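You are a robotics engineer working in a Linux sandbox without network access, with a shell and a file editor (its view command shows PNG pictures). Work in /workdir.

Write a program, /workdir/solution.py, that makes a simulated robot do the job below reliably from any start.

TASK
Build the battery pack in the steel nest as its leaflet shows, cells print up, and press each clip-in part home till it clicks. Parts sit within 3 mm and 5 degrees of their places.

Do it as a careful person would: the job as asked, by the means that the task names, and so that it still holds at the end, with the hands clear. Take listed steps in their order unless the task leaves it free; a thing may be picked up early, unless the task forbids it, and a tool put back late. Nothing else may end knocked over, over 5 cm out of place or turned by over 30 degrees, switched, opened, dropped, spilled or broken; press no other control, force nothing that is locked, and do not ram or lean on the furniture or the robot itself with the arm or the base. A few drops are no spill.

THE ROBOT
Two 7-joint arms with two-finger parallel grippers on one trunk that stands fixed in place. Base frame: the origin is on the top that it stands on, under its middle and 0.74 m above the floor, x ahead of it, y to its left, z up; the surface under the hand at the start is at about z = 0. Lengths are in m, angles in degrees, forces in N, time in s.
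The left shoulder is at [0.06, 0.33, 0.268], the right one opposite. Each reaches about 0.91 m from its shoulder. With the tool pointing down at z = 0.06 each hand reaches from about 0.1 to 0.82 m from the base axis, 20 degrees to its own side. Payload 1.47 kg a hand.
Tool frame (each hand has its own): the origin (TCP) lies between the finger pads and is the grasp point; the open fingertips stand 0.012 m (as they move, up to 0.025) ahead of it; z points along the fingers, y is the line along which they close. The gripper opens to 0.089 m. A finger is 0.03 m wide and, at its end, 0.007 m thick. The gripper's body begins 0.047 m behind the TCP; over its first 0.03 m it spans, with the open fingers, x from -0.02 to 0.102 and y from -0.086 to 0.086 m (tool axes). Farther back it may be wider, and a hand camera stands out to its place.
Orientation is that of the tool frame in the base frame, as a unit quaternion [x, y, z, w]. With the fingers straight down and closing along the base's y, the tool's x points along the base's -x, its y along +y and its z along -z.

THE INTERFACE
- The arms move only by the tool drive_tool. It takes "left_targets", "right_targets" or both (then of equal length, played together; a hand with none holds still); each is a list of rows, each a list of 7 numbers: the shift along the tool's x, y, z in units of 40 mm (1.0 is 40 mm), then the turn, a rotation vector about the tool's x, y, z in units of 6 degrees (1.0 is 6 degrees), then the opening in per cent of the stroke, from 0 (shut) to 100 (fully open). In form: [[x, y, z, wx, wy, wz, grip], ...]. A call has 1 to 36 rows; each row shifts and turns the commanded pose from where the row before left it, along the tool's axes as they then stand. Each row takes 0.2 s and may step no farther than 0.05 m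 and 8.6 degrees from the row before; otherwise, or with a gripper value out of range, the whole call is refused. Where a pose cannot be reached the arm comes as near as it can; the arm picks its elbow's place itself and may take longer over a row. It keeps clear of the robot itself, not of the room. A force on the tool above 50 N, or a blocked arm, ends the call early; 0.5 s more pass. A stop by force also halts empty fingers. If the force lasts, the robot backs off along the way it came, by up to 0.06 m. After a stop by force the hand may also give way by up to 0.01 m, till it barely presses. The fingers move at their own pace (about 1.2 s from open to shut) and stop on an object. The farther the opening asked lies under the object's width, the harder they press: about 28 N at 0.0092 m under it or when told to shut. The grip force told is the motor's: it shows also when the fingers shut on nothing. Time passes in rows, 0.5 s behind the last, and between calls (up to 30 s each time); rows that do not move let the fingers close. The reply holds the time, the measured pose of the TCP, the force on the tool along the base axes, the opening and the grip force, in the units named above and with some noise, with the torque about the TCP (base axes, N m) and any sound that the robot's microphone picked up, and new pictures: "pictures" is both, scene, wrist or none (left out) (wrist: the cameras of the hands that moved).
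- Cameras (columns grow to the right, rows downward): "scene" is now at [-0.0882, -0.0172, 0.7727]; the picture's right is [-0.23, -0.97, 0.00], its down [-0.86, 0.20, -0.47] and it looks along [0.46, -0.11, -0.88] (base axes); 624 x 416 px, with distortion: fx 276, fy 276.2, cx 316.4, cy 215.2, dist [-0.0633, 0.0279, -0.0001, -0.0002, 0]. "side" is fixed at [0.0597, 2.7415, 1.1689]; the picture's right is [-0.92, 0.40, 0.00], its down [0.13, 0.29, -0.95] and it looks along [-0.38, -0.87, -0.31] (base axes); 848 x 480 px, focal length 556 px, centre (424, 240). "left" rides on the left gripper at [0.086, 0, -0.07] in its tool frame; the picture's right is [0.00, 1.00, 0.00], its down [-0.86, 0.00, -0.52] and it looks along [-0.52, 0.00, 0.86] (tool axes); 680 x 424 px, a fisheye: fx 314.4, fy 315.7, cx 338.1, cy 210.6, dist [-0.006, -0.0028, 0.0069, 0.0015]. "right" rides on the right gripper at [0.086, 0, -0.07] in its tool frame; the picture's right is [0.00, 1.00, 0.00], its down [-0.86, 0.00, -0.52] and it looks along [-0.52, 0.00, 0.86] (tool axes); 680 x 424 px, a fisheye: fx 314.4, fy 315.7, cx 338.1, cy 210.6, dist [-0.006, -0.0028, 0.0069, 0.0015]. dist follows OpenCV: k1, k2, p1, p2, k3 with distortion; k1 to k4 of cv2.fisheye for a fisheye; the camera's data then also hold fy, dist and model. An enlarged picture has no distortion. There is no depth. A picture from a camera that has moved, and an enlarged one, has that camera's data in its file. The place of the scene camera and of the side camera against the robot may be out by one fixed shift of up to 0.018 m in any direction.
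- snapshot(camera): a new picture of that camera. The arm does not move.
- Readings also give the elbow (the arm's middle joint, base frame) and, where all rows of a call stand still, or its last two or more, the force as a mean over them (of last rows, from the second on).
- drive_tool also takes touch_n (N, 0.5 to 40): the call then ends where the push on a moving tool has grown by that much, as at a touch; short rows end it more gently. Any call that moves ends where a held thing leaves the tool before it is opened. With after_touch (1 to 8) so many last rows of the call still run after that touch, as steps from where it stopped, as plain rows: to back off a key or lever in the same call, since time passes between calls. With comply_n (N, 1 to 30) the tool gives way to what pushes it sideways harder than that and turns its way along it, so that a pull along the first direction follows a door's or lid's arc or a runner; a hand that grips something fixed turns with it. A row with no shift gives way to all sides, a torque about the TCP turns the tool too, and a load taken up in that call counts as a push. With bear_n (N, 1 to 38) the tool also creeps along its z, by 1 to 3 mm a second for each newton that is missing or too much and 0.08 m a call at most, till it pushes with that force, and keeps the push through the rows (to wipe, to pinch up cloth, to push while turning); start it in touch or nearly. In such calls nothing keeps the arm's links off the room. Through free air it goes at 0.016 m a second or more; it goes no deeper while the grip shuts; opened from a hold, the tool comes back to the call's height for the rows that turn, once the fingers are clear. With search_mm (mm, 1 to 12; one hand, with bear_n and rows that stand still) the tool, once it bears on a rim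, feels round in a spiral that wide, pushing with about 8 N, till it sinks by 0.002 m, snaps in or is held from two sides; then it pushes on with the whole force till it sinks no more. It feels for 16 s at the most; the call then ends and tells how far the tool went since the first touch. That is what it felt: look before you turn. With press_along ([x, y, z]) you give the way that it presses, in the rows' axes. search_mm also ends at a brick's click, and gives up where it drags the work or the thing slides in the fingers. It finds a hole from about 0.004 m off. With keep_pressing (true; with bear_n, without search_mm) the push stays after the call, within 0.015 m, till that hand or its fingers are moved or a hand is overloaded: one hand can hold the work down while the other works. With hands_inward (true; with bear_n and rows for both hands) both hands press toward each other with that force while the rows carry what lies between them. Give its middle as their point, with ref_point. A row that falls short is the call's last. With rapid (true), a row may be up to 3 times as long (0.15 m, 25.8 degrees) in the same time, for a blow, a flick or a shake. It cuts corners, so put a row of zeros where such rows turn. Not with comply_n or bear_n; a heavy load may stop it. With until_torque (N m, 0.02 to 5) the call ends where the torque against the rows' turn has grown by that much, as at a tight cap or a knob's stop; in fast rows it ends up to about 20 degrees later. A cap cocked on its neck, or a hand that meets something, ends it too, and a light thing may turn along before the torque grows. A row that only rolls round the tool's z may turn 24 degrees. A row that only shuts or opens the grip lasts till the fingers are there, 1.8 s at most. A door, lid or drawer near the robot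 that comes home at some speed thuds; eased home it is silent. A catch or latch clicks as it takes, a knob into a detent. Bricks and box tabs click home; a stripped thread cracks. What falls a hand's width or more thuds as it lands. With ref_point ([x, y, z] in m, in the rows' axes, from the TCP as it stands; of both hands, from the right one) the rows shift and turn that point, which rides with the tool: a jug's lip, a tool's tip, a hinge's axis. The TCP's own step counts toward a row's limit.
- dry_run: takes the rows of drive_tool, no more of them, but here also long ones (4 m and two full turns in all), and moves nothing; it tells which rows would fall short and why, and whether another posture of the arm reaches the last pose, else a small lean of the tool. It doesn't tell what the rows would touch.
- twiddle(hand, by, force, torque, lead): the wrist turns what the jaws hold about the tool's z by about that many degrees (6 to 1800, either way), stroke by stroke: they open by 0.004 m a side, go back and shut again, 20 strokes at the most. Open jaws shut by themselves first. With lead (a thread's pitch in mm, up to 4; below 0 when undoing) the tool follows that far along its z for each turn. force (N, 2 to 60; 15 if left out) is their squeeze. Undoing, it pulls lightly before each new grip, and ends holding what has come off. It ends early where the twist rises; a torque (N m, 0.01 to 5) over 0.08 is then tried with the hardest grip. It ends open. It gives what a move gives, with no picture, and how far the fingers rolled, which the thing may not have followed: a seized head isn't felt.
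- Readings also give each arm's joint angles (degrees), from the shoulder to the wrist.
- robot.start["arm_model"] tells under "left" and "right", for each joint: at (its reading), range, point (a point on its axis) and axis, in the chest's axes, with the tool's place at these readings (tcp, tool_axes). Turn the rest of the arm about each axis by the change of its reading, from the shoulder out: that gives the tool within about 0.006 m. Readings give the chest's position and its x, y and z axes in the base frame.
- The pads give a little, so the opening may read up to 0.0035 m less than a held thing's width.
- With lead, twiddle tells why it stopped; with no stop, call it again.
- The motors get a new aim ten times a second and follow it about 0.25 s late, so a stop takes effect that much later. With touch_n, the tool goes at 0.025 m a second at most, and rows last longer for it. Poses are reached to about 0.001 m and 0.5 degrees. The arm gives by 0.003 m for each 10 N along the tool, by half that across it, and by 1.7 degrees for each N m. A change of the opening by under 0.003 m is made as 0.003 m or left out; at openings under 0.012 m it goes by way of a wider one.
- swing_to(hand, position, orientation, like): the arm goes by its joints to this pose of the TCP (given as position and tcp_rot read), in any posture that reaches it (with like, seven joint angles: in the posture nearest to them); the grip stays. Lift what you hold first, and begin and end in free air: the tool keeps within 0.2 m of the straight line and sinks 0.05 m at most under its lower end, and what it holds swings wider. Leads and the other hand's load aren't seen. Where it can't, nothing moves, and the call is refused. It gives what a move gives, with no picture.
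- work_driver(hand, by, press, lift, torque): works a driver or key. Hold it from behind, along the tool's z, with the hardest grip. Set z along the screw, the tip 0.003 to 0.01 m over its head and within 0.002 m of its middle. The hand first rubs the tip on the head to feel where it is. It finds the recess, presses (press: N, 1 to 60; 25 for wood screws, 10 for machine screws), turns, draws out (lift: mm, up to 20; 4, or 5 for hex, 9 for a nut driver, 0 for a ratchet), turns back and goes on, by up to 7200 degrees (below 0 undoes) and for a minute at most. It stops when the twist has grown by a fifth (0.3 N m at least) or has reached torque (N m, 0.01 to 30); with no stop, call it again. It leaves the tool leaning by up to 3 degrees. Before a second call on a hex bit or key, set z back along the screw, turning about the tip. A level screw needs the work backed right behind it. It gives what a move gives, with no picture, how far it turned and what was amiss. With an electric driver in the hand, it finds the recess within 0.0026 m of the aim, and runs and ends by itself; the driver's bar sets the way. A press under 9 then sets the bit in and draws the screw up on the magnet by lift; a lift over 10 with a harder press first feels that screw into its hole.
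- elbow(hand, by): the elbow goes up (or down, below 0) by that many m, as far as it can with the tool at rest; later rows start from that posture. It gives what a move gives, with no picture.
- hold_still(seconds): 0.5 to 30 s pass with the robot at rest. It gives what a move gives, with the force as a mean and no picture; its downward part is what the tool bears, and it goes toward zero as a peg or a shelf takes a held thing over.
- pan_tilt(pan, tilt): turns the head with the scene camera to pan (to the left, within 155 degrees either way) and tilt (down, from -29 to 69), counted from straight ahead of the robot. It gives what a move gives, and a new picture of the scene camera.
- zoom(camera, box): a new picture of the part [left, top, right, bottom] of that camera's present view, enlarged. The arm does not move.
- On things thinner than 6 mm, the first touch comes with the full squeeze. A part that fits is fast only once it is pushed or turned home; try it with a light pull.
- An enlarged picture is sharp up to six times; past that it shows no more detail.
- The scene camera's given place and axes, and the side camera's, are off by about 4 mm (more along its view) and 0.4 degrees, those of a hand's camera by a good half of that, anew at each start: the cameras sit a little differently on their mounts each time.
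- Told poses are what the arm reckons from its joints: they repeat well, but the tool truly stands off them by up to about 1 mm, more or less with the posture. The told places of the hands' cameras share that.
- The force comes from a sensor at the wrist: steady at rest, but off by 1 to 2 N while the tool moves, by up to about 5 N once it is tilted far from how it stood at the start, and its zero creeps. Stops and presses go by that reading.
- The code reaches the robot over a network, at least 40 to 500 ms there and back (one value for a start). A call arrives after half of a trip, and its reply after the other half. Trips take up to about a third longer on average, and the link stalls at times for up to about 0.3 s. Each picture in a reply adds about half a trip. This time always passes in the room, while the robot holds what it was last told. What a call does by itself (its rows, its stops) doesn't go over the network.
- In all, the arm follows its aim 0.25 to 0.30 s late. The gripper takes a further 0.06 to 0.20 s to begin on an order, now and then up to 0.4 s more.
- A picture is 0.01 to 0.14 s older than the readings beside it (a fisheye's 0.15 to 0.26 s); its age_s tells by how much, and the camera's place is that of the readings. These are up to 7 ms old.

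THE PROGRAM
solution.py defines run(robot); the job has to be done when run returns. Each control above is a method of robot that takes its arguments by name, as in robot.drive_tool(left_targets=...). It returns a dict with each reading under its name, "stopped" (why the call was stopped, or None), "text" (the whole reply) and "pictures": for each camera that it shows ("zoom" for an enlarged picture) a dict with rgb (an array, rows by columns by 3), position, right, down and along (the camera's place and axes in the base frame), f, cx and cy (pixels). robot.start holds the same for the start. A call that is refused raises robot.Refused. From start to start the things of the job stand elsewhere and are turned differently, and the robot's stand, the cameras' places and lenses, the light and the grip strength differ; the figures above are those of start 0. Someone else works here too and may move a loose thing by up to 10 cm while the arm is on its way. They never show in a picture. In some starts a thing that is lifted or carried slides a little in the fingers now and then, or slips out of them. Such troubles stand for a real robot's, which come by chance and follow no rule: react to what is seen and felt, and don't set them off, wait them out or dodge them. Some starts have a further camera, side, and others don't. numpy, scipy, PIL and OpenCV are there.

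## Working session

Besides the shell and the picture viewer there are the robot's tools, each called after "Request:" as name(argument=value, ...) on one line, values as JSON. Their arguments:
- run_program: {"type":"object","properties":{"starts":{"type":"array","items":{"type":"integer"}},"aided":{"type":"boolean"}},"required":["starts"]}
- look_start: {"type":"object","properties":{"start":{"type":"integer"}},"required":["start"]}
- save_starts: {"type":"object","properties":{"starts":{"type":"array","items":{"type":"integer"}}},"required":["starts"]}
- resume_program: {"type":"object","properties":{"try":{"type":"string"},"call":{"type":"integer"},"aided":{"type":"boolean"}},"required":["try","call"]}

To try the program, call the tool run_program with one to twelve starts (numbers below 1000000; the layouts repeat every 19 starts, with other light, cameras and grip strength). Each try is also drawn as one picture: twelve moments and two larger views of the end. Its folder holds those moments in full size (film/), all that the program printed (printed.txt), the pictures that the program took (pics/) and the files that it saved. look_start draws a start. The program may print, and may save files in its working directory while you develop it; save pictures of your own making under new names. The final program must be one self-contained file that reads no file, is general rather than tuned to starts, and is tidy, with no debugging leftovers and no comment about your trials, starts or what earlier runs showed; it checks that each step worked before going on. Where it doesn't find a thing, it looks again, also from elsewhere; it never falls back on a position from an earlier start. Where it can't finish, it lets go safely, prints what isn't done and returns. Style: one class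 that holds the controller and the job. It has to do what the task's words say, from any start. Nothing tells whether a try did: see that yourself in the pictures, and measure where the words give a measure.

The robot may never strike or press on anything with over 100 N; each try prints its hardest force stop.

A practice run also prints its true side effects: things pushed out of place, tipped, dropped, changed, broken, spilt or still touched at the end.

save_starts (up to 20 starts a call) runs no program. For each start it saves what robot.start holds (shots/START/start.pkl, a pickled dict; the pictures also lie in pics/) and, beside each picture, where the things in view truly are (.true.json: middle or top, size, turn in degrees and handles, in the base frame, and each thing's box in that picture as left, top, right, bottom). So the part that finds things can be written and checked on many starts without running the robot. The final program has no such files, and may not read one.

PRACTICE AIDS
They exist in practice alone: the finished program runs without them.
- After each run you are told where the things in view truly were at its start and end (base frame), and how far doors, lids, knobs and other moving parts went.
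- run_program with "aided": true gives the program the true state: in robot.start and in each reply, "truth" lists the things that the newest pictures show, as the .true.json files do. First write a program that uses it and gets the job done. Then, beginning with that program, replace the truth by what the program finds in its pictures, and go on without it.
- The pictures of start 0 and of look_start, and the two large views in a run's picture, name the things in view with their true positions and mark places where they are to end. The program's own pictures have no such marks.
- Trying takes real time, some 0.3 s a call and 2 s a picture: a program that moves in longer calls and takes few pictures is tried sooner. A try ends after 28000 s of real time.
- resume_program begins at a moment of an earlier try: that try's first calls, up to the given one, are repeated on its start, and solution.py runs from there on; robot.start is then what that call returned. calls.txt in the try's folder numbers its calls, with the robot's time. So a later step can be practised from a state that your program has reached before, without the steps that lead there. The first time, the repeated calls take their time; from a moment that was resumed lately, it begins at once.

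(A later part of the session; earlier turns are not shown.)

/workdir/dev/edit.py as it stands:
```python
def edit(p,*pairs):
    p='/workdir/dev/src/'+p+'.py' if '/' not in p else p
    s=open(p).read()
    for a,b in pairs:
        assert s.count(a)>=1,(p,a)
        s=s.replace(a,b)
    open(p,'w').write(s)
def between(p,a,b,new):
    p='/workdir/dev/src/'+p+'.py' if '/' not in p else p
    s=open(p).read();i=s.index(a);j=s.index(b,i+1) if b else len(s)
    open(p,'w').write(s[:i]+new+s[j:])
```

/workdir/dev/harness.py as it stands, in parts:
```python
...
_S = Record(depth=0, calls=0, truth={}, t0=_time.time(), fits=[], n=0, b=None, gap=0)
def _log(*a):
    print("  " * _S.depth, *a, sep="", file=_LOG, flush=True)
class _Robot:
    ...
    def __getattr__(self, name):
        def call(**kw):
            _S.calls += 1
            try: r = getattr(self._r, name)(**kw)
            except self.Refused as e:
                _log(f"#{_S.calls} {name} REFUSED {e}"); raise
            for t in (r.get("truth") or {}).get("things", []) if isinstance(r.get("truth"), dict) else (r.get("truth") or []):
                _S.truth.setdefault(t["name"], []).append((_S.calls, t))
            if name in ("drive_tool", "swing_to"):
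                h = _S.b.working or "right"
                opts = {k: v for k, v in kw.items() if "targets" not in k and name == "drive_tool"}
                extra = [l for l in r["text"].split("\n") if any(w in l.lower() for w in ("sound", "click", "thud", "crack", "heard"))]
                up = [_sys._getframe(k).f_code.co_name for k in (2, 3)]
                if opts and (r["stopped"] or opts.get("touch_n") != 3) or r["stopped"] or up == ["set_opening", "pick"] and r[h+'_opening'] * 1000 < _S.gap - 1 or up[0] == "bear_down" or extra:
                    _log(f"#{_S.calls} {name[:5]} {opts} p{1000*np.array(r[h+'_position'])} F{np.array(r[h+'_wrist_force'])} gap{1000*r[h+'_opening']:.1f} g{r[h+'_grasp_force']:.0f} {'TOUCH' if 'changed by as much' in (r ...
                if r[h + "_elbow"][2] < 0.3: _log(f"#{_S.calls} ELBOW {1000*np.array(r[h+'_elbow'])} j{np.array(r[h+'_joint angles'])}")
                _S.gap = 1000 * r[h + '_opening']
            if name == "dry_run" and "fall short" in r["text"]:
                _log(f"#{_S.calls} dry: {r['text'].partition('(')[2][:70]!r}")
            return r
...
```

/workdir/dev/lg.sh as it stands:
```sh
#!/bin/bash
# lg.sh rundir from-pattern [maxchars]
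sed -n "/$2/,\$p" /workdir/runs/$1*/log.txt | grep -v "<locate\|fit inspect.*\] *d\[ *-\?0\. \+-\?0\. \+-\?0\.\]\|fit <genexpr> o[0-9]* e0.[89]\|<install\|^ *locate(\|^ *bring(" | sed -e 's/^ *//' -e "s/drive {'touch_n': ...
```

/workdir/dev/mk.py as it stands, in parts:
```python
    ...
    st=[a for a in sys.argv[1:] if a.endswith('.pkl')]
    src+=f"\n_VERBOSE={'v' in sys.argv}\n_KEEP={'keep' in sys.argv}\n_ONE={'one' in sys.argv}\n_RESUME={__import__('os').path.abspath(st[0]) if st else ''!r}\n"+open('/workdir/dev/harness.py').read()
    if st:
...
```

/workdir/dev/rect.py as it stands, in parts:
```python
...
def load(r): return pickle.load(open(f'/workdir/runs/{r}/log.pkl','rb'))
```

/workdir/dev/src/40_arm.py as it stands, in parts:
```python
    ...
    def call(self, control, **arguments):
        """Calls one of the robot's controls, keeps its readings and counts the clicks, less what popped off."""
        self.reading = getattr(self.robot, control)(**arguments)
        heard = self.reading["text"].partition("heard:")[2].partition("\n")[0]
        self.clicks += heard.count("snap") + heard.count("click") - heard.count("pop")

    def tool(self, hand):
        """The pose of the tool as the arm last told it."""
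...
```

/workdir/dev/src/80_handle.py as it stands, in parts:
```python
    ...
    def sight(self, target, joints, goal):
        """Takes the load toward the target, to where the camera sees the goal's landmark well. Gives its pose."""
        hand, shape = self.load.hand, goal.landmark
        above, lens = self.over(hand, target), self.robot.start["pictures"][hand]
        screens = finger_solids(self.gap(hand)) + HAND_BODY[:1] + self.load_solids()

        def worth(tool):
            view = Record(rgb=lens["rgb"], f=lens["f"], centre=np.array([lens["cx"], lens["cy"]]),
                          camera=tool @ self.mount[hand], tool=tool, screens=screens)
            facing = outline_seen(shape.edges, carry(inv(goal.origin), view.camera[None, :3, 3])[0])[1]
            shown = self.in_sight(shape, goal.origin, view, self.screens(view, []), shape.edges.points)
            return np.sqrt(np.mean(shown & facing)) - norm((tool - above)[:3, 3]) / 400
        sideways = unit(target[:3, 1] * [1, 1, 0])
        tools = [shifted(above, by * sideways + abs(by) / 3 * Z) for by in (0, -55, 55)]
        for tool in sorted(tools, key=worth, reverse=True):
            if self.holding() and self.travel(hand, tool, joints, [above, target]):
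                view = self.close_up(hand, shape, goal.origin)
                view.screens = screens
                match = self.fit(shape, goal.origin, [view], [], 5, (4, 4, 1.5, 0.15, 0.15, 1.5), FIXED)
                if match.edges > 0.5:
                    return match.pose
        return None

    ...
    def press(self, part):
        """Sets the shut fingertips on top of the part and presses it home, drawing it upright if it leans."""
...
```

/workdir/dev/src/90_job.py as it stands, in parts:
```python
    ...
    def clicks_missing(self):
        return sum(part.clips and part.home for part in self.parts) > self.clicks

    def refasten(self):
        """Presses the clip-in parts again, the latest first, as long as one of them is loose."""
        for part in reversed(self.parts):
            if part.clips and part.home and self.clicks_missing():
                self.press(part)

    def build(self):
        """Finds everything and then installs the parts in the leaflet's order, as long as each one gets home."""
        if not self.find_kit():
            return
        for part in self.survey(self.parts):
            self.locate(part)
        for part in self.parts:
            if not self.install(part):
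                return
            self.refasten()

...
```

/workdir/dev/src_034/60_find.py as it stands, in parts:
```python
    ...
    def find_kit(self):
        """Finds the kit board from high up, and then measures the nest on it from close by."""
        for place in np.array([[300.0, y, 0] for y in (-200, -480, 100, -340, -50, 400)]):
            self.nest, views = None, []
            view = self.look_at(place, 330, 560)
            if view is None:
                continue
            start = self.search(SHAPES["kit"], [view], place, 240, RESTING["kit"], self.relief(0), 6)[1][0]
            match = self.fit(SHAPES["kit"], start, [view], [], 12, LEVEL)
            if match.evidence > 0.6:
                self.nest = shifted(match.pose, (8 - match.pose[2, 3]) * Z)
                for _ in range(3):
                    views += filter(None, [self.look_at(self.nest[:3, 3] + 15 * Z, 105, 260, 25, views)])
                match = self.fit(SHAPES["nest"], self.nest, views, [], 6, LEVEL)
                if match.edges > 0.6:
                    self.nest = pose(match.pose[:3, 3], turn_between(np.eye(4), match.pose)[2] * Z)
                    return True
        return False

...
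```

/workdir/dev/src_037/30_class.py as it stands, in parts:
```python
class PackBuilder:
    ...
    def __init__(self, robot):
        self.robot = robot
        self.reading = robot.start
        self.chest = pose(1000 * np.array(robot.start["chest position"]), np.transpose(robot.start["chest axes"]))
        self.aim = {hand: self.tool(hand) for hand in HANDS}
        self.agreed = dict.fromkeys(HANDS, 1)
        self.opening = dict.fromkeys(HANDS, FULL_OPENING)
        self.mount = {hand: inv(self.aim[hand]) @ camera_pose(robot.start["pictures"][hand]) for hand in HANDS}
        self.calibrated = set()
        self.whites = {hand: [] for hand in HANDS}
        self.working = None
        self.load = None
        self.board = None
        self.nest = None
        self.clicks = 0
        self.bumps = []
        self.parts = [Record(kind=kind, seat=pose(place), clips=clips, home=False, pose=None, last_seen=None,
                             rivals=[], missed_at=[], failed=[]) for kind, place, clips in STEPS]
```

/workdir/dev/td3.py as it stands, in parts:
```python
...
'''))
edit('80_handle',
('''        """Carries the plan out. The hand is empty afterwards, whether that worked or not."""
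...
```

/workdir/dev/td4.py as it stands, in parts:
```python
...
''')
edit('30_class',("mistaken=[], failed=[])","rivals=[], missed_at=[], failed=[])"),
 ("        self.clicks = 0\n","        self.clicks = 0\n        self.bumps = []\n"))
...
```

```bash
cd /workdir/dev; ./lg.sh 039 "install(terminal" 60000 | grep -v "drive {} p.* g2[123] $" | head -c 5000; echo; ./lg.sh 039 "." 100000 | grep -c "^press"; grep -n "heard\|stopped in" /workdir/runs/039*/log.txt | cut -c1-160; sed -n '/^def run/,$p' harness.py; cat > tr.py <<'E'
"""tr.py RUN name from to : changes of a thing's truth"""
import pickle,sys,glob
T=pickle.load(open(glob.glob(f'/workdir/runs/{sys.argv[1]}*/truth.pkl')[0],'rb')); last=None; n=0
for c,t in T[sys.argv[2]]:
    v=(t['centre'],t.get('yaw'),t.get('tilt'))
    if int(sys.argv[3])<=c<=int(sys.argv[4]) and (last is None or max(abs(a-b) for a,b in zip(v[0],last[0]))>0.0015 or abs(v[2]-last[2])>1):
        print(c,v); last=v; n+=1
        if n>25: break
E
python tr.py 039 "pack chassis" 881 1500; python tr.py 039 "assembly nest" 881 1500
```

```text
install(terminal cap) @1245 t1230
identify o001 e0.90 c0.96 ev1.08 st1 [281.6 210.1 -2.5]r[-6.7 28.6 25.7] mk-0.0
best_plan(terminal cap) -> right SEAT cost2.7 w28.1 lean11/40 tip[9. 0. 10.2]
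pick(terminal cap) @1254 t1252
#1255 drive {} p[382.7 -369.5 79.2] F[-0.8 0.2 -1.5] gap35.3 g0 
fit pick o002 e0.88 c0.99 ev0.95 st1 [281.4 210.1 -2.4]r[-6.7 28.6 25.8] d[0.1 0.3 1.1]
#1263 t2.5 p[433.9 -418.7 31.7] F[0.4 0.1 0.1] gap35.3 g0 
#1265 drive {} p[433.9 -418.7 31.7] F[0.2 0.1 0.2] gap28.0 g16 
<measure_load -> True [13.7 0.1 25.1]r[0. -139.8 0.3]
fit sight o004 e0.52 c0.34 ev0.34 st0 [-0.4 -1. 14.5]r[0. -0. 0.7] d[-1. 0.4 -0.5]
<measure_load -> True [13.7 0.1 25.]r[0.2 -139.8 0.4]
#1276 t2.5 p[220. -180.3 105.9] F[-0.7 0.7 -0.4] gap28.0 g17 
#1277 t4 p[220.2 -179.2 97.5] F[-0.9 0.6 0.3] gap28.0 g17 TOUCH 
feel(right) -> 9.62
#1279 t2.5 p[219.6 -181.4 100.2] F[-0.9 0.9 -0.2] gap28.0 g16 
#1280 t4 p[220. -180.9 97.6] F[-0.9 0.3 0.8] gap28.0 g16 TOUCH 
feel(right) -> 9.73
#1282 t2.5 p[219.5 -179.5 99.9] F[-0.4 0.7 -0.2] gap28.0 g17 
#1283 t4 p[219.7 -179. 97.9] F[-1. 0.6 1.2] gap28.0 g16 TOUCH 
feel(right) -> 10.04
#1285 t2.5 p[221.3 -179.4 99.8] F[-0.9 0.8 -0.5] gap28.0 g16 
#1286 t4 p[220.9 -180.1 97.5] F[-0.5 0.3 1.2] gap28.0 g16 TOUCH 
feel(right) -> 9.62
#1288 t2.5 p[218.6 -179.5 99.7] F[-0.8 0.4 -0.5] gap28.0 g16 
#1289 t4 p[218.4 -178.9 97.8] F[-0.7 1.2 0.5] gap28.0 g16 TOUCH 
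feel(right) -> 9.94
<insert -> False
fit sight o006 e0.51 c0.35 ev0.34 st0 [0.2 -0.7 14.4]r[0. -0. 0.5] d[-0.7 -0.2 -0.6]
<measure_load -> True [13.8 0.1 25.]r[0.1 -139.7 0.3]
#1299 t2.5 p[220.4 -180.5 106.2] F[-1.2 0.7 -0.5] gap28.0 g16 
#1300 t4 p[220.4 -181.7 97.4] F[-0.2 0. 0.8] gap28.0 g16 TOUCH 
feel(right) -> 9.75
#1302 t2.5 p[219.1 -180.9 100.2] F[-0.7 0.4 -0.5] gap28.0 g16 
#1303 t4 p[219.4 -180.7 97.6] F[-0.9 0.5 0.9] gap28.0 g16 TOUCH 
feel(right) -> 9.97
#1305 t2.5 p[220. -178.9 99.6] F[-0.7 1. -0.1] gap28.0 g16 
#1306 t4 p[220.4 -178.6 97.7] F[-1.3 0.9 0.6] gap28.0 g16 TOUCH 
feel(right) -> 10.05
#1308 t2.5 p[220.4 -181.5 100.1] F[-0.8 0.4 -0.5] gap28.0 g16 
#1309 t4 p[220.3 -180.7 97.7] F[-1. 0.5 0.9] gap28.0 g16 TOUCH 
feel(right) -> 10.06
#1311 t2.5 p[218.8 -180.4 100.1] F[-0.8 0.7 -0.6] gap28.0 g16 
#1312 t4 p[218.9 -180.4 97.9] F[-0.8 0.4 1.1] gap28.0 g16 TOUCH 
feel(right) -> 10.25
<insert -> False
fit sight o008 e0.53 c0.34 ev0.36 st1 [0.3 -0.9 14.2]r[0. -0.1 0.6] d[-0.9 -0.3 -0.8]
<measure_load -> True [13.8 0.1 25.]r[0.1 -139.8 0.3]
#1322 t2.5 p[219.9 -180.5 106.] F[-0.5 0.8 -0.6] gap28.0 g16 
#1323 t4 p[220.2 -180.8 97.7] F[-0.1 1. 0.1] gap28.0 g16 TOUCH 
feel(right) -> 10.16
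#1325 t2.5 p[220. -181.2 100.2] F[-0.7 0.3 -0.3] gap28.0 g16 
#1326 t4 p[219.8 -182.2 97.1] F[-1.1 0.2 0.6] gap28.0 g16 TOUCH 
feel(right) -> 9.56
#1328 t2.5 p[219.7 -179.1 99.] F[-0.4 0.7 -0.7] gap28.0 g16 
#1329 t4 p[219.7 -178.7 97.8] F[-0.2 0.9 0.3] gap28.0 g16 TOUCH 
feel(right) -> 10.27
#1331 t2.5 p[221.4 -180.5 99.8] F[-0.5 0.9 -0.7] gap28.0 g16 
#1332 t4 p[221.3 -180.8 97.6] F[-0.6 1.2 0.5] gap28.0 g16 TOUCH 
feel(right) -> 10.07
#1334 t2.5 p[218.9 -179.9 99.9] F[-0.7 0.8 -0.5] gap28.0 g16 
#1335 t4 p[218.9 -180.7 97.7] F[-0.8 0.9 0.6] gap28.0 g16 TOUCH 
feel(right) -> 10.16
<insert -> False
<bring -> False
put_away() @1337 t1436
<measure_load -> True [13.7 0.1 25.]r[-0.2 -139.6 0.3]
#1343 t2.5 p[201.9 27.9 59.2] F[0.6 0.8 0.8] gap28.0 g16 
#1344 t4 p[202. 28. 36.5] F[-0.2 0.3 1.7] gap28.0 g16 TOUCH 
feel(right) -> 2.24
follow_nest() @1346 t1458
fit measure_nest o011 e0.75 c0.70 ev0.65 st1 [-4.4 5.2 -0.2]r[0. -0. 0.6] d[5.2 4.4 -0.2]
<follow_nest -> None [-4.4 5.2 0.]r[0. 0. 0.6]
identify o012 e0.83 c0.99 ev0.86 st6 [-150.2 -26.3 -0.1]r[0.7 0.1 119.3] mk-0.0
best_plan(terminal cap) -> right SEAT cost1.4 w18.1 lean10/10 tip[0. 4.2 4.8]
pick(terminal cap) @1368 t1497
#1369 drive {} p[227. 6.9 101.3] F[0.6 0.3 1.1] gap24.8 g0 
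fit pick o013 e0.92 c1.00 ev0.78 st0 [-151.3 -26.8 0.3]r[0. -0. 119.5] d[-0.5 1.1 0.3]
#1376 t2.5 p[196.5 26.3 35.] F[0.8 -0.1 1.3] gap24.8 g0 TOUCH 
feel(right) -> 2.77
#1378 drive {} p[195.9 25.2 36.] F[0.8 0.1 1.2] gap17.8 g16 
<measure_load -> True [5.3 -0.1 28.3]r[121.9 -122.1 -10.9]
fit sight o015 e0.94 c0.86 ev1.57 st0 [-0.4 -0.6 15.4]r[-0. 0. 0.1] d[-0.6 0.4 0.4]
<measure_load -> True [5.6 -0.1 28.]r[121.6 -121.9 -11.3]
#1389 t2.5 p[225. -181.2 106.4] F[0.3 0.3 0.7] gap17.8 g17 
#1390 t4 p[225.6 -181.1 91.6] F[0.1 0.4 2.1] gap17.8 g17 TOUCH 
feel(right) -> 2.32
inspect(terminal cap) @1392 t1558
fit inspect o017 e0.72 c0.81 ev0.65 st1 [55.6 0.4 55.5]r[1. 0.2 0.5]
<inspect -> None [-0.4 0.4 1.5]r[1. 0.2 0.5] off0.7,1.8
press(terminal cap) @1401 t1572
#1405 t3.0 p[226.7 -181.7 98.7] F[0.2 0.2 1.5] gap0.0 g22 TOUCH 
feel(right) -> 4.80
#1411 drive {} p[226.5 -181.9 97.] F[-2.4 -4.8 26.2] gap0.0 g22 ['heard: snap']
inspect(terminal cap) @1413 t1607
fit inspect o018 e0.69 c0.79 ev0.69 st11 [55.7 0.5 54.4]r[1. -1.1 -0.]
<inspect -> None [-0.3 0.5 0.4]r[1. -1.1 -0.] off0.6,0.9
press(terminal cap) @1422 t1622

57
2:  #884 drive {} p[ 437.4 -429.4   31.4] F[-0.1  1.4  0. ] gap0.0 g0 stopped in row 16 (right hand): the force on the tool passed its limit at 57 N (the readin
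36:  #919 drive {} p[ 220.8 -185.3   93.8] F[-1.5  1.9  4.3] gap0.0 g0 stopped in row 2 (right hand): the force on the tool passed its limit at 51 N (the readin
465:    #1411 drive {} p[ 226.5 -181.9   97. ] F[-2.4 -4.8 26.2] gap0.0 g22  ['heard: snap']
def run(robot):
    wrapped = _Robot(robot)
    if _RESUME: wrapped.start = _pickle.load(open(_RESUME.rsplit("/", 1)[0] + "/start.pkl", "rb"))
    _pickle.dump(dict(wrapped.start), open("start.pkl", "wb"))
    b = _S.b = PackBuilder(wrapped)
    try:
        if _RESUME:
            state, _S.calls = _pickle.load(open(_RESUME, "rb"))
            vars(b).update(state); b.reading = robot.start
            if b.board is None: b.board = b.nest
            for p, q in zip(b.parts, PackBuilder(wrapped).parts): vars(p).update({k: v for k, v in vars(q).items() if k not in vars(p) or k == "seat"})
            for p in b.parts:
                if p.home: p.pose = b.pack() @ p.seat
            first = _S.calls
            b.refasten()
            for part in b.parts:
                if not part.home and not b.install(part): print("Not done", part.kind); break
                if _S.calls > first: b.refasten()
                if _ONE and part.home and _S.calls > first: break
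            b.park(b.working)
        else:
            b.build(); b.stand_clear()
            left = [p.kind for p in b.parts if not p.home]
            if left: print("Not done", left)
    except Exception:
        _log(_tb.format_exc()); print(_tb.format_exc()[-700:])
    _pickle.dump(_S.truth, open("truth.pkl", "wb"))
    print(f"calls {_S.calls} real {_time.time()-_S.t0:.0f}s home {sum(p.home for p in b.parts)} clicks {b.clicks}")
882 ([0.22, -0.129, 0.038], -90.0, 0)
979 ([0.222, -0.128, 0.038], -90.0, 0)
1103 ([0.223, -0.126, 0.038], -90.0, 0)
1176 ([0.225, -0.126, 0.038], -90.0, 0)
1450 ([0.226, -0.124, 0.038], -89.0, 0)
882 ([0.22, -0.129, 0.018], -90.0, 0)
1013 ([0.222, -0.128, 0.018], -90.0, 0)
1136 ([0.223, -0.126, 0.018], -90.0, 0)
1202 ([0.225, -0.126, 0.018], -89.0, 0)
```

```bash
cd /workdir/dev; python - <<'E'
import pickle,numpy as np
np.set_printoptions(suppress=True,precision=1)
s,c=pickle.load(open('/workdir/runs/037_start120/state9b.pkl','rb'))
print(c,s['aim']['right'],s['opening'])
E
sed -n '876,886p' /workdir/runs/037_start120/calls.txt; echo; sed -n '876,886p' /workdir/runs/039_start120/calls.txt; head -3 /workdir/runs/039_start120/calls.txt; grep -n "heard" /workdir/runs/037_start120/log.txt /workdir/runs/038_start120/log.txt | cut -c15-140
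cat > /workdir/solution.py <<'E'
def run(robot):
    s = robot.start
    print(s["right_position"], s["right_tcp_rot"], s["right_opening"], s["clock"], s["right_joint angles"])
E
```

```text
881 [[   0.5   -0.9   -0.2  233.3]
 [  -0.8   -0.5    0.3 -148.6]
 [  -0.3    0.    -0.9  198. ]
 [   0.     0.     0.     1. ]] {'right': 88.9, 'left': 88.9}
876 1673.0 s dry_run
877 1678.5 s drive_tool
878 1679.8 s hold_still
879 1680.1 s zoom
880 1681.1 s dry_run
881 1685.0 s drive_tool
882 1686.3 s hold_still
883 1686.6 s zoom
884 1687.3 s dry_run
885 1692.5 s drive_tool
886 1693.8 s hold_still

876 1672.8 s dry_run
877 1678.4 s drive_tool
878 1679.7 s hold_still
879 1679.9 s zoom
880 1681.0 s dry_run
881 1685.0 s drive_tool
882 1687.2 s drive_tool
883 1687.5 s dry_run
884 1691.5 s drive_tool
885 1691.9 s dry_run
886 1699.2 s drive_tool
1 0.8 s dry_run
2 7.6 s drive_tool
3 8.9 s hold_still
037_start120/log.txt:82:    #176 drive {} p[ 220.  -169.    67.9] F[-3.4 -3.  25.3] gap0.0 g23  ['heard: snap']
037_start120/log.txt:296:    #608 drive {} p[ 220.4 -151.8   78.5] F[-0.4 -2.1 14.1] gap0.0 g22  ['heard: snap']
037_start120/log.txt:331:    #676 drive {} p[ 220.7 -186.3   93.1] F[ 0.1 -0.6 19.1] gap0.0 g23  ['heard: snap']
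037_start120/log.txt:391:    #784 drive {} p[ 220.2 -160.4   80.2] F[ 2.  -1.  16.8] gap0.0 g22  ['heard: snap']
037_start120/log.txt:416:      #830 drive {} p[ 219.5 -126.2   83.9] F[0.9 0.5 0.1] gap53.9 g16  ['heard: pop']
037_start120/log.txt:436:    #870 drive {} p[ 221.4 -130.3   84.7] F[ 0.4 -4.4 21.4] gap0.0 g22  ['heard: snap']
037_start120/log.txt:468:    #930 drive {} p[ 221.  -185.5   97.8] F[-1.4 -2.  19.4] gap0.0 g22  ['heard: snap']
038_start120/log.txt:31:    #853 drive {} p[ 220.7 -130.2   84.5] F[-2.4 -3.6 21.9] gap0.0 g22  ['heard: snap']
038_start120/log.txt:66:    #916 drive {} p[ 221.  -185.4   96.8] F[-2.6 -1.5 25.6] gap0.0 g22  ['heard: snap']
```

Request:
resume_program(try="037_start120", call=881)

```text
start 120: the program ran to its end; ended at 1685 s after 0 calls; force stops 0; side effects: none; picture: runs/040_start120/film.png
truly, at the start (base frame, m): pack chassis middle [0.164, 0.087, 0.023], turned 77.0 degrees; pack cell middle [0.165, -0.26, 0.013], turned -15.0 degrees; spacer pad middle [0.38, -0.221, 0.01], turned 89.0 degrees; pack cell middle [0.296, -0.426, 0.01], turned -170.0 degrees; protection board middle [0.397, -0.29, 0.021], turned -90.0 degrees; tab bridge middle [0.14, -0.392, 0.013], turned 168.0 degrees; terminal block middle [0.379, -0.421, 0.011], turned -90.0 degrees; fuse middle [0.278, -0.371, 0.011], turned -142.0 degrees; pack cover middle [0.332, -0.017, 0.023], turned -91.0 degrees; terminal cap middle [0.426, -0.417, 0.011], turned -40.0 degrees; work t-shirt middle [0.084, -0.594, 0.046], its own corners (two of the hem, then the upper outer ends) [[0.042, -0.691, 0.002], [0.06, -0.66, 0.002], [0.123, -0.691, 0.031], [0.11, -0.689, 0.004]], the middle of its top edge [0.106, -0.535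, 0.079], 12% lying open; pack leaflet middle [0.582, -0.202, 0.133], turned -87.0 degrees; folded work t-shirt middle [0.074, -0.879, 0.029], turned -89.0 degrees; folded work t-shirt middle [0.091, -0.874, 0.009], turned -91.0 degrees; pack kit board middle [0.285, -0.13, 0.008], turned -90.0 degrees; new anvil middle [0.315, 0.2, 0.019], turned -90.0 degrees
truly, at the end (base frame, m): pack chassis middle [0.22, -0.129, 0.038], turned -90.0 degrees; terminal block middle [0.22, -0.185, 0.053], turned 90.0 degrees; pack cover middle [0.22, -0.129, 0.046], turned -90.0 degrees; terminal cap middle [0.431, -0.416, 0.009], turned -52.0 degrees; pack leaflet middle [0.582, -0.202, 0.133], turned -87.0 degrees; pack kit board middle [0.285, -0.13, 0.008], turned -90.0 degrees; assembly nest middle [0.22, -0.129, 0.018], turned -90.0 degrees; work t-shirt middle [0.085, -0.59, 0.042], its own corners (two of the hem, then the upper outer ends) [[0.042, -0.691, 0.002], [0.06, -0.66, 0.002], [0.128, -0.69, 0.035], [0.11, -0.689, 0.004]], the middle of its top edge [0.108, -0.52, 0.05], 14% lying open; burnt anvil middle [0.335, 0.47, 0.014], turned -90.0 degrees; stop bar middle [0.243, 0.35, 0.096], turned -90.0 degrees; upper die shoe middle [0.237, 0.35, 0.073], turned -90.0 degrees
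[0.425, -0.4249, 0.1035] [-0.501, 0.863, 0.032, 0.057] 0.0886 1685.0 [-15.3, -6.6, -2.2, 147.6, 11.6, 37.8, 93.2]
```

```bash
cd /workdir/dev; python - <<'E'
from edit import edit, between
edit('30_class', ('''        self.clicks = 0
''','''        self.clicks = 0
        self.popped = False
'''))
edit('40_arm', ('''heard.count("click") - heard.count("pop")
''','''heard.count("click") - heard.count("pop")
        self.popped |= "pop" in heard
'''))
between('90_job', '    def refasten(self):', '    def build(self):', '''    def refasten(self):
        """If something was heard to pop off, presses the clip-in parts again, the latest first, till it is back."""
        for part in reversed(self.parts):
            if self.popped and self.clicks_missing() and part.clips and part.home:
                self.press(part)
        self.popped = False

''')
edit('80_handle', ('''                if match.edges > 0.5:
                    return match.pose''','''                if match.edges > 0.6:
                    return match.pose'''))
edit('/workdir/dev/harness.py', ('''            first = _S.calls
            b.refasten()
''','''            first = _S.calls
'''), ('''_log(f"#{_S.calls} {name} REFUSED {e}"); raise''','''_log(f"#{_S.calls} {name} REFUSED {e}"); _S.calls -= 1; raise'''))
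E
grep -c REFUSED /workdir/runs/037_start120/log.txt; grep REFUSED /workdir/runs/037_start120/log.txt | cut -c1-200; grep -h "fit sight" /workdir/runs/0[23]*_start*/log.txt | awk '{print $4}' | sort | uniq -c | head -14
python mk.py plain; wc /workdir/solution.py; cat src/50_camera.py src/60_find.py
```

```text
2
      #310 swing_to REFUSED it found no way there; nothing moved
      #317 swing_to REFUSED it found no way there; nothing moved
      2 e0.10
      1 e0.11
      3 e0.13
      2 e0.14
      2 e0.15
      4 e0.16
      1 e0.17
      1 e0.18
      3 e0.19
      3 e0.20
      4 e0.21
      4 e0.22
      1 e0.24
      1 e0.25
  1869  12781 105452 /workdir/solution.py
    # ------------------------------------------------------------------------ taking pictures

    def photo(self, hand, target, radius):
        """An enlarged picture of what lies within the radius of the target, from where the hand is."""
        self.call("hold_still", seconds=0.5)
        lens = self.robot.start["pictures"][hand]
        seen = carry(inv(self.tool(hand) @ self.mount[hand]), target[None])[0]
        height, width = lens["rgb"].shape[:2]
        half = lens["f"] * max(np.arctan(radius / norm(seen)), np.radians(9))
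        middle = [lens["cx"], lens["cy"]] + lens["f"] * np.radians(angle_between(seen, Z)) * unit(seen[:2])
        middle = np.clip(middle, 20, [width - 20, height - 20])
        box = np.clip([middle - half, middle + half], 0, [width, height])
        picture = self.robot.zoom(camera=hand, box=box.ravel().tolist())["pictures"]["zoom"]
        tool = self.tool(hand)
        return Record(hand=hand, tool=tool, camera=tool @ self.mount[hand], rgb=picture["rgb"], cache={},
                      f=picture["f"], centre=np.array([picture["cx"], picture["cy"]]) - 0.5,
                      screens=finger_solids(self.gap(hand)) + HAND_BODY[:1])

    def calibrate(self, hand):
        """Works out from a picture of the open fingers how the camera really sits on the hand, once for each hand."""
        if hand in self.calibrated:
            return
        self.set_opening(hand, FULL_OPENING)
        view = self.photo(hand, self.tool(hand)[:3, 3], 70)
        view.screens = view.screens[len(OPEN_FINGERS.solids):]
        match = self.fit(OPEN_FINGERS, view.tool, [view], [], 5, FIXED, MOUNT_PLAY)
        if match.edges > 0.68:
            self.mount[hand] = inv(view.tool) @ match.views[0].camera
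            self.calibrated.add(hand)

    def balance(self, view):
        """Takes the kit board's colour in the picture as this camera's white."""
        board = SHAPES["kit board"]
        points = board.faces.points[board.faces.normals[:, 2] > 0]
        screens = self.screens(view, placed(DRAWINGS["nest"], self.nest))
        points = points[self.in_sight(board, self.board, view, screens, points)]
        if len(points) > 25:
            at = pixels(view, carry(inv(view.camera) @ self.board, points))
            self.whites[view.hand].append(np.median(tones_at(view, at[None], 1.5)[0], axis=0))

    def white(self, hand):
        return np.median(self.whites[hand] or [USUAL_WHITE], axis=0)

    def vantages(self, hand, target, radius, distance, slant, unlike, facing):
        """The most suitable tool poses from which the hand can look at the target, with their postures and costs."""
        raised = np.clip(np.degrees(np.arctan(radius / distance)) - 7, 0, 17)
        sights = [(0, 0)] + list(itertools.product(range(0, 360, 30), (18, 34, 50)))
        looking = POINTING_DOWN @ pose(turn=-raised * X)
        cameras = np.array([pose(target, bearing * Z) @ pose(turn=off * Y) @ pose(distance * Z, roll * Z) @ looking
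                            for bearing, off in sights for roll in range(0, 360, 45)])
        tools, sights = cameras @ inv(self.mount[hand]), cameras[:, :3, 3] - target
        points = carry(tools, hand_points(FULL_OPENING))
        room, leeway = (points[..., 2] - self.relief(15)(points)).min(1), self.leeway(hand, points)
        within = (points[..., 2] - self.relief(10, outskirts=True)(points)).min(1) > 0
        sight_lines = target + np.linspace(0.2, 0.9, 20)[:, None] * sights[:, None]
        blind = (sight_lines[..., 2] < self.relief(5, columns=True)(sight_lines)).any(1)
        lean = angle_between(tools[:, :3, 2], -Z)
        dislike = ((angle_between(sights, Z) - slant) / 16) ** 2 + (lean / 70) ** 2
        dislike += 6 * blind + 8 * np.exp(-leeway / 25)
        for bump in self.bumps:
            dislike += 30 * np.exp(-norm(tools[:, :3, 3] - bump, axis=1) / 60)
        for view in unlike:
            dislike += 6 * np.maximum(0, 1 - angle_between(sights, view.camera[:3, 3] - target) / 60)
        if facing is not None:
            dislike += 12 * np.maximum(0, 0.6 - unit(sights) @ facing)
        usable = np.flatnonzero(within & (room > 30) & (leeway > 25) & (lean < 70))
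        joints, cost = self.postures(hand, tools[usable])
        cost += dislike[usable] + np.abs(joints - self.joints(hand)).max(1) / 120 + 6 * self.hands().index(hand)
        return [Record(hand=hand, tool=tools[usable[k]], joints=joints[k], cost=cost[k])
                for k in np.argsort(cost)[:8] if np.isfinite(cost[k])]

    def look_at(self, target, radius, distance, slant=0, unlike=(), facing=None):
        """Takes a picture of the target from the place that suits best. None if neither arm finds such a place.

        It is best seen at this slant, from other sides than in the unlike pictures and, with
        facing, from that side.
        """
        places = [place for hand in HANDS
                  for place in self.vantages(hand, target, radius, distance, slant, unlike, facing)]
        for place in sorted(places, key=lambda place: place.cost):
            if self.take_over(place.hand):
                self.set_opening(place.hand, FULL_OPENING)
                if self.travel(place.hand, place.tool, place.joints):
                    self.calibrate(place.hand)
                    view = self.photo(place.hand, target, radius)
                    if self.board is not None and distance > 250:
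                        self.balance(view)
                    return view
        return None

    # ------------------------------------------------------------------------- finding things

    def identify(self, part, views, centre, span, tries, guesses=()):
        """The match that explains the pictures best, within the span of the centre or near one of the guesses."""
        shape, others = SHAPES[part.kind], self.scenery(without=part)
        ground, under = self.relief(0, without=part), planes_of(others)
        starts = []
        for start in self.search(shape, views, centre, span, RESTING[part.kind], ground, shape.size / 22)[1]:
            if all(apart(shape, start, other) > 0.2 * shape.size for other in starts):
                starts.append(start)
            if len(starts) == tries:
                break

        def tried(start):
            match = self.fit(shape, start, views, others, max(3, shape.size / 12), (4, 4, 4, 15, 15, 15))
            body = carry(match.pose, np.vstack([shape.corners, shape.edges.points]))
            sunk = np.mean(inside(under, body + 2 * Z) | (body[:, 2] < -2.5))
            afloat = np.min(body[:, 2] - ground(body)) - 3
            area, agreement = match.by_colour.get(MARKS.get(part.kind), (0, 0))
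            match.marked = min(area / 20, 1) * (2 * agreement - 1)
            match.merit = match.evidence + 0.5 * match.colour + 0.25 * match.marked - 2 * sunk - 0.03 * max(0, afloat)
            return match
        best = max(map(tried, [*starts, *guesses]), key=lambda match: match.merit)
        return max([best, *map(tried, twins(shape, best.pose, (X, Y, Z))[1:])], key=lambda match: match.merit)

    def shows_colour(self, shape, view, place):
        """Whether the picture shows enough of the shape's main colour round the place."""
        image, covered = self.flattened(view, place, 20, 2.0)
        return np.sum(likeness(image / self.white(view.hand), shape.solids[0].colour) * covered) > shape.size / 2

    def leads(self, part, views, places):
        """The likeliest spots for the part round each place that shows its colour, with the picture; the best first."""
        shape, found = SHAPES[part.kind], []
        ground, turns = self.relief(0, without=part, columns=True), RESTING[part.kind]
        turns = turns[np.abs(turns[:, 2, :3]).max(1) > 0.99]
        off_centre = []
        for view in views:
            at = pixels(view, carry(inv(view.camera), places))
            clear = in_picture(view, at) & ~hidden(self.screens(view, []), places, view.camera[:3, 3])
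            off_centre.append(np.where(clear, np.abs(at / view.rgb.shape[1::-1] - 0.5).max(1), np.inf))
        for place, offs in zip(places, np.transpose(off_centre)):
            for k in np.argsort(offs)[:1 if offs.min() < 0.3 else 2]:
                if np.isfinite(offs[k]) and self.shows_colour(shape, views[k], place):
                    scores, poses = self.search(shape, [views[k]], place, 38, turns, ground, max(1.5, shape.size / 30))
                    middles = carry(poses, shape.middle[None])[:, 0]
                    scores = scores - 0.15 * (ground(middles) > self.board[2, 3] + 10)
                    first = np.argmax(scores)
                    elsewhere = norm((middles - middles[first])[:, :2], axis=1) > 0.7 * shape.size
                    second = np.argmax(np.where(elsewhere, scores, -1))
                    found += [(scores[n], middles[n], views[k]) for n in {first, second}]
        return [lead[1:] for lead in sorted(found, key=lambda lead: -lead[0])]

    def doubt(self, part, place):
        """What speaks against the part's lying there: looks in vain, something much like it, or the place itself."""
        doubles = [self.middle_of(other) for other in self.parts
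                   if other is not part and other.kind == part.kind and other.pose is not None and not other.home]
        doubles += [carry(self.board, np.array([at]))[0] for at in LOOKALIKES.get(part.kind, [])]
        in_vain, alike_there = (sum(norm((place - other)[:2]) < 0.4 * SHAPES[part.kind].size for other in others)
                                for others in (part.missed_at, doubles))
        remote = inside(planes_of(placed(OUTSKIRTS, self.board)), np.array([[*place[:2], 40]]))[0]
        return 0.3 * in_vain + 10 * alike_there + 0.4 * remote

    def spot(self, part, views, places):
        """Looks for the part round the places, in pictures from above. False if it stays in doubt.

        The likeliest rough pose becomes the part's, and those that are nearly as likely are kept as its rivals.
        """
        shape, ranked, tried = SHAPES[part.kind], [], []
        for place, view in self.leads(part, views, places):
            repeats = sum(norm(place - other) < 0.4 * shape.size for other in tried)
            if len(tried) < 9 + 2 * len(part.missed_at) and repeats < 2 and self.doubt(part, place) < 1:
                tried.append(place)
                match = self.identify(part, [view], place, 4 + shape.size / 6, 8)
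                doubt = self.doubt(part, carry(match.pose, shape.middle[None])[0])
                if match.merit > 0.15 and match.colour > 0.2 and doubt < 1:
                    ranked.append((match.merit + match.colour - doubt, match.pose))
        ranked.sort(key=lambda entry: -entry[0])
        part.rivals = []
        for rank, where in ranked:
            middles = carry(np.array([where, *part.rivals]), shape.middle[None])[:, 0]
            if rank > ranked[0][0] - 0.35 and np.all(norm((middles[1:] - middles[0])[:, :2], axis=1) > shape.size / 2):
                part.rivals.append(where)
        part.pose = part.rivals.pop(0) if ranked else None
        return bool(ranked) and ranked[0][0] > 1.7 and not part.rivals

    def middle_of(self, part):
        return carry(part.pose, SHAPES[part.kind].middle[None])[0]

    def measure_nest(self, near):
        """The nest's pose, measured from close by. None if it doesn't stand near the given pose."""
        views, pack = [], placed(self.built(), near @ CHASSIS_IN_NEST)
        for _ in range(3):
            views += filter(None, [self.look_at(near[:3, 3] + 15 * Z, 105, 260, 25, views)])
        match = self.fit(SHAPES["nest"], near, views, pack, 6, LEVEL)
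        return pose(match.pose[:3, 3], turn_between(np.eye(4), match.pose)[2] * Z) if match.edges > 0.6 else None

    def find_kit(self):
        """Finds the kit board from high up, and then measures the nest on it from close by."""
        for place in np.array([[300.0, y, 0] for y in (-200, -480, 100, -340, -50, 400)]):
            view = self.look_at(place, 330, 560)
            if view is None:
                continue
            start = self.search(SHAPES["kit"], [view], place, 240, RESTING["kit"], self.relief(0), 6)[1][0]
            match = self.fit(SHAPES["kit"], start, [view], [], 12, LEVEL)
            if match.evidence > 0.6:
                self.board = self.nest = shifted(match.pose, (KIT_BOARD_THICKNESS - match.pose[2, 3]) * Z)
                self.board = self.nest = self.measure_nest(self.nest)
                if self.nest is not None:
                    return True
        return False

    def follow_nest(self):
        """The nest stands loose: finds it again, where it was or else round there, in case it has been pushed."""
        found = self.measure_nest(self.nest)
        view = self.look_at(self.nest[:3, 3], 230, 480) if found is None else None
        if view:
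            shape = shape_of(DRAWINGS["nest"] + placed(self.built(), CHASSIS_IN_NEST))
            turns = np.array([pose(turn=yaw * Z) @ pose(turn=self.nest[:3, :3]) for yaw in range(-60, 61, 3)])
            start = self.search(shape, [view], self.nest[:3, 3], 130, turns @ pose(-shape.middle),
                                lambda points: np.full(points.shape[:-1], self.nest[2, 3] + shape.low[2]), 4)[1][0]
            found = self.measure_nest(self.fit(shape, start, [view], [], 8, LEVEL).pose)
        if found is not None:
            found[2, 3] = self.nest[2, 3]
            if apart(SHAPES["nest"], found, self.nest) > 1.5:
                self.nest = found
        for part in self.parts:
            if part.home:
                part.pose = self.pack() @ part.seat

    def survey(self, parts, slant=0):
        """Looks for the parts all over the kit board and round it. Gives those whose place is still in doubt."""
        tiles = carry(self.board, SURVEY_TILES)
        views = list(filter(None, (self.look_at(tile, 175 + 2 * slant, 420, slant) for tile in tiles)))
        wider = 74 if slant else 0
        places = carry(self.board, lattice(spaced(-330 - wider, 330 + wider, 74), spaced(-270 - wider, 215, 74), [5]))
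        easiest_first = sorted(parts, key=lambda part: {"black": 1, "white": 2}.get(DRAWINGS[part.kind][0].colour, 0))
        return [part for part in easiest_first if not self.spot(part, views, places)]

    def examine(self, part):
        """Measures the part from close by, from several sides. False if it isn't where it was thought to be."""
        shape, views, facing = SHAPES[part.kind], [], None
        centre, distance = self.middle_of(part), max(185, 1.45 * shape.size)
        for attempt in range(5):
            views += filter(None, [self.look_at(centre, shape.size / 2 + 20, distance, 32, views, facing)])
            if attempt == 0 or not views:
                continue
            match = self.identify(part, views[-3:], centre, 10 + shape.size / 8, 8, [part.pose])
            if match.edges < 0.66 or match.colour < 0.45:
                if attempt > 1 and (match.edges < 0.5 or match.colour < 0.3):
                    return False
                continue
            part.pose = self.settled(part, match.pose)
            centre, facing = self.middle_of(part), part.pose[:3, 2]
            if part.kind not in MARKS or match.marked > 0.4 or facing[2] < -0.5 or attempt == 4:
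                return True
        return False

    def settled(self, part, where):
        """The measured pose, laid flat if it nearly is and set down on what is under it if it nearly rests there."""
        shape = SHAPES[part.kind]
        where = max(alike(part.kind, where), key=lambda twin: twin[2, 2])
        if apart(shape, where, levelled(shape, where)) < 1.2:
            where = levelled(shape, where)
        body = carry(where, np.vstack([shape.corners, shape.edges.points]))
        gap = np.min(body[:, 2] - self.relief(0, without=part)(body))
        return shifted(where, -gap * Z) if abs(gap) < 2.5 else where

    def locate(self, part):
        """Finds and measures the part: where it was, else round there, else anywhere."""
        for effort in range(6):
            while part.pose is not None:
                if self.examine(part):
                    part.rivals, part.missed_at = [], []
                    return True
                part.last_seen = self.middle_of(part)
                part.missed_at.append(part.last_seen)
                part.pose = part.rivals.pop(0) if part.rivals else None
            if effort == 0 and part.last_seen is not None:
                view = self.look_at(part.last_seen, 175, 420)
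                around = part.last_seen * [1, 1, 0] + lattice(*[spaced(-148, 148, 74)] * 2, [13])
                self.spot(part, [view] if view else [], around)
            if part.pose is None and effort < 5:
                self.survey([part], (0, 0, 25, 0, 35)[effort])
        return False
```

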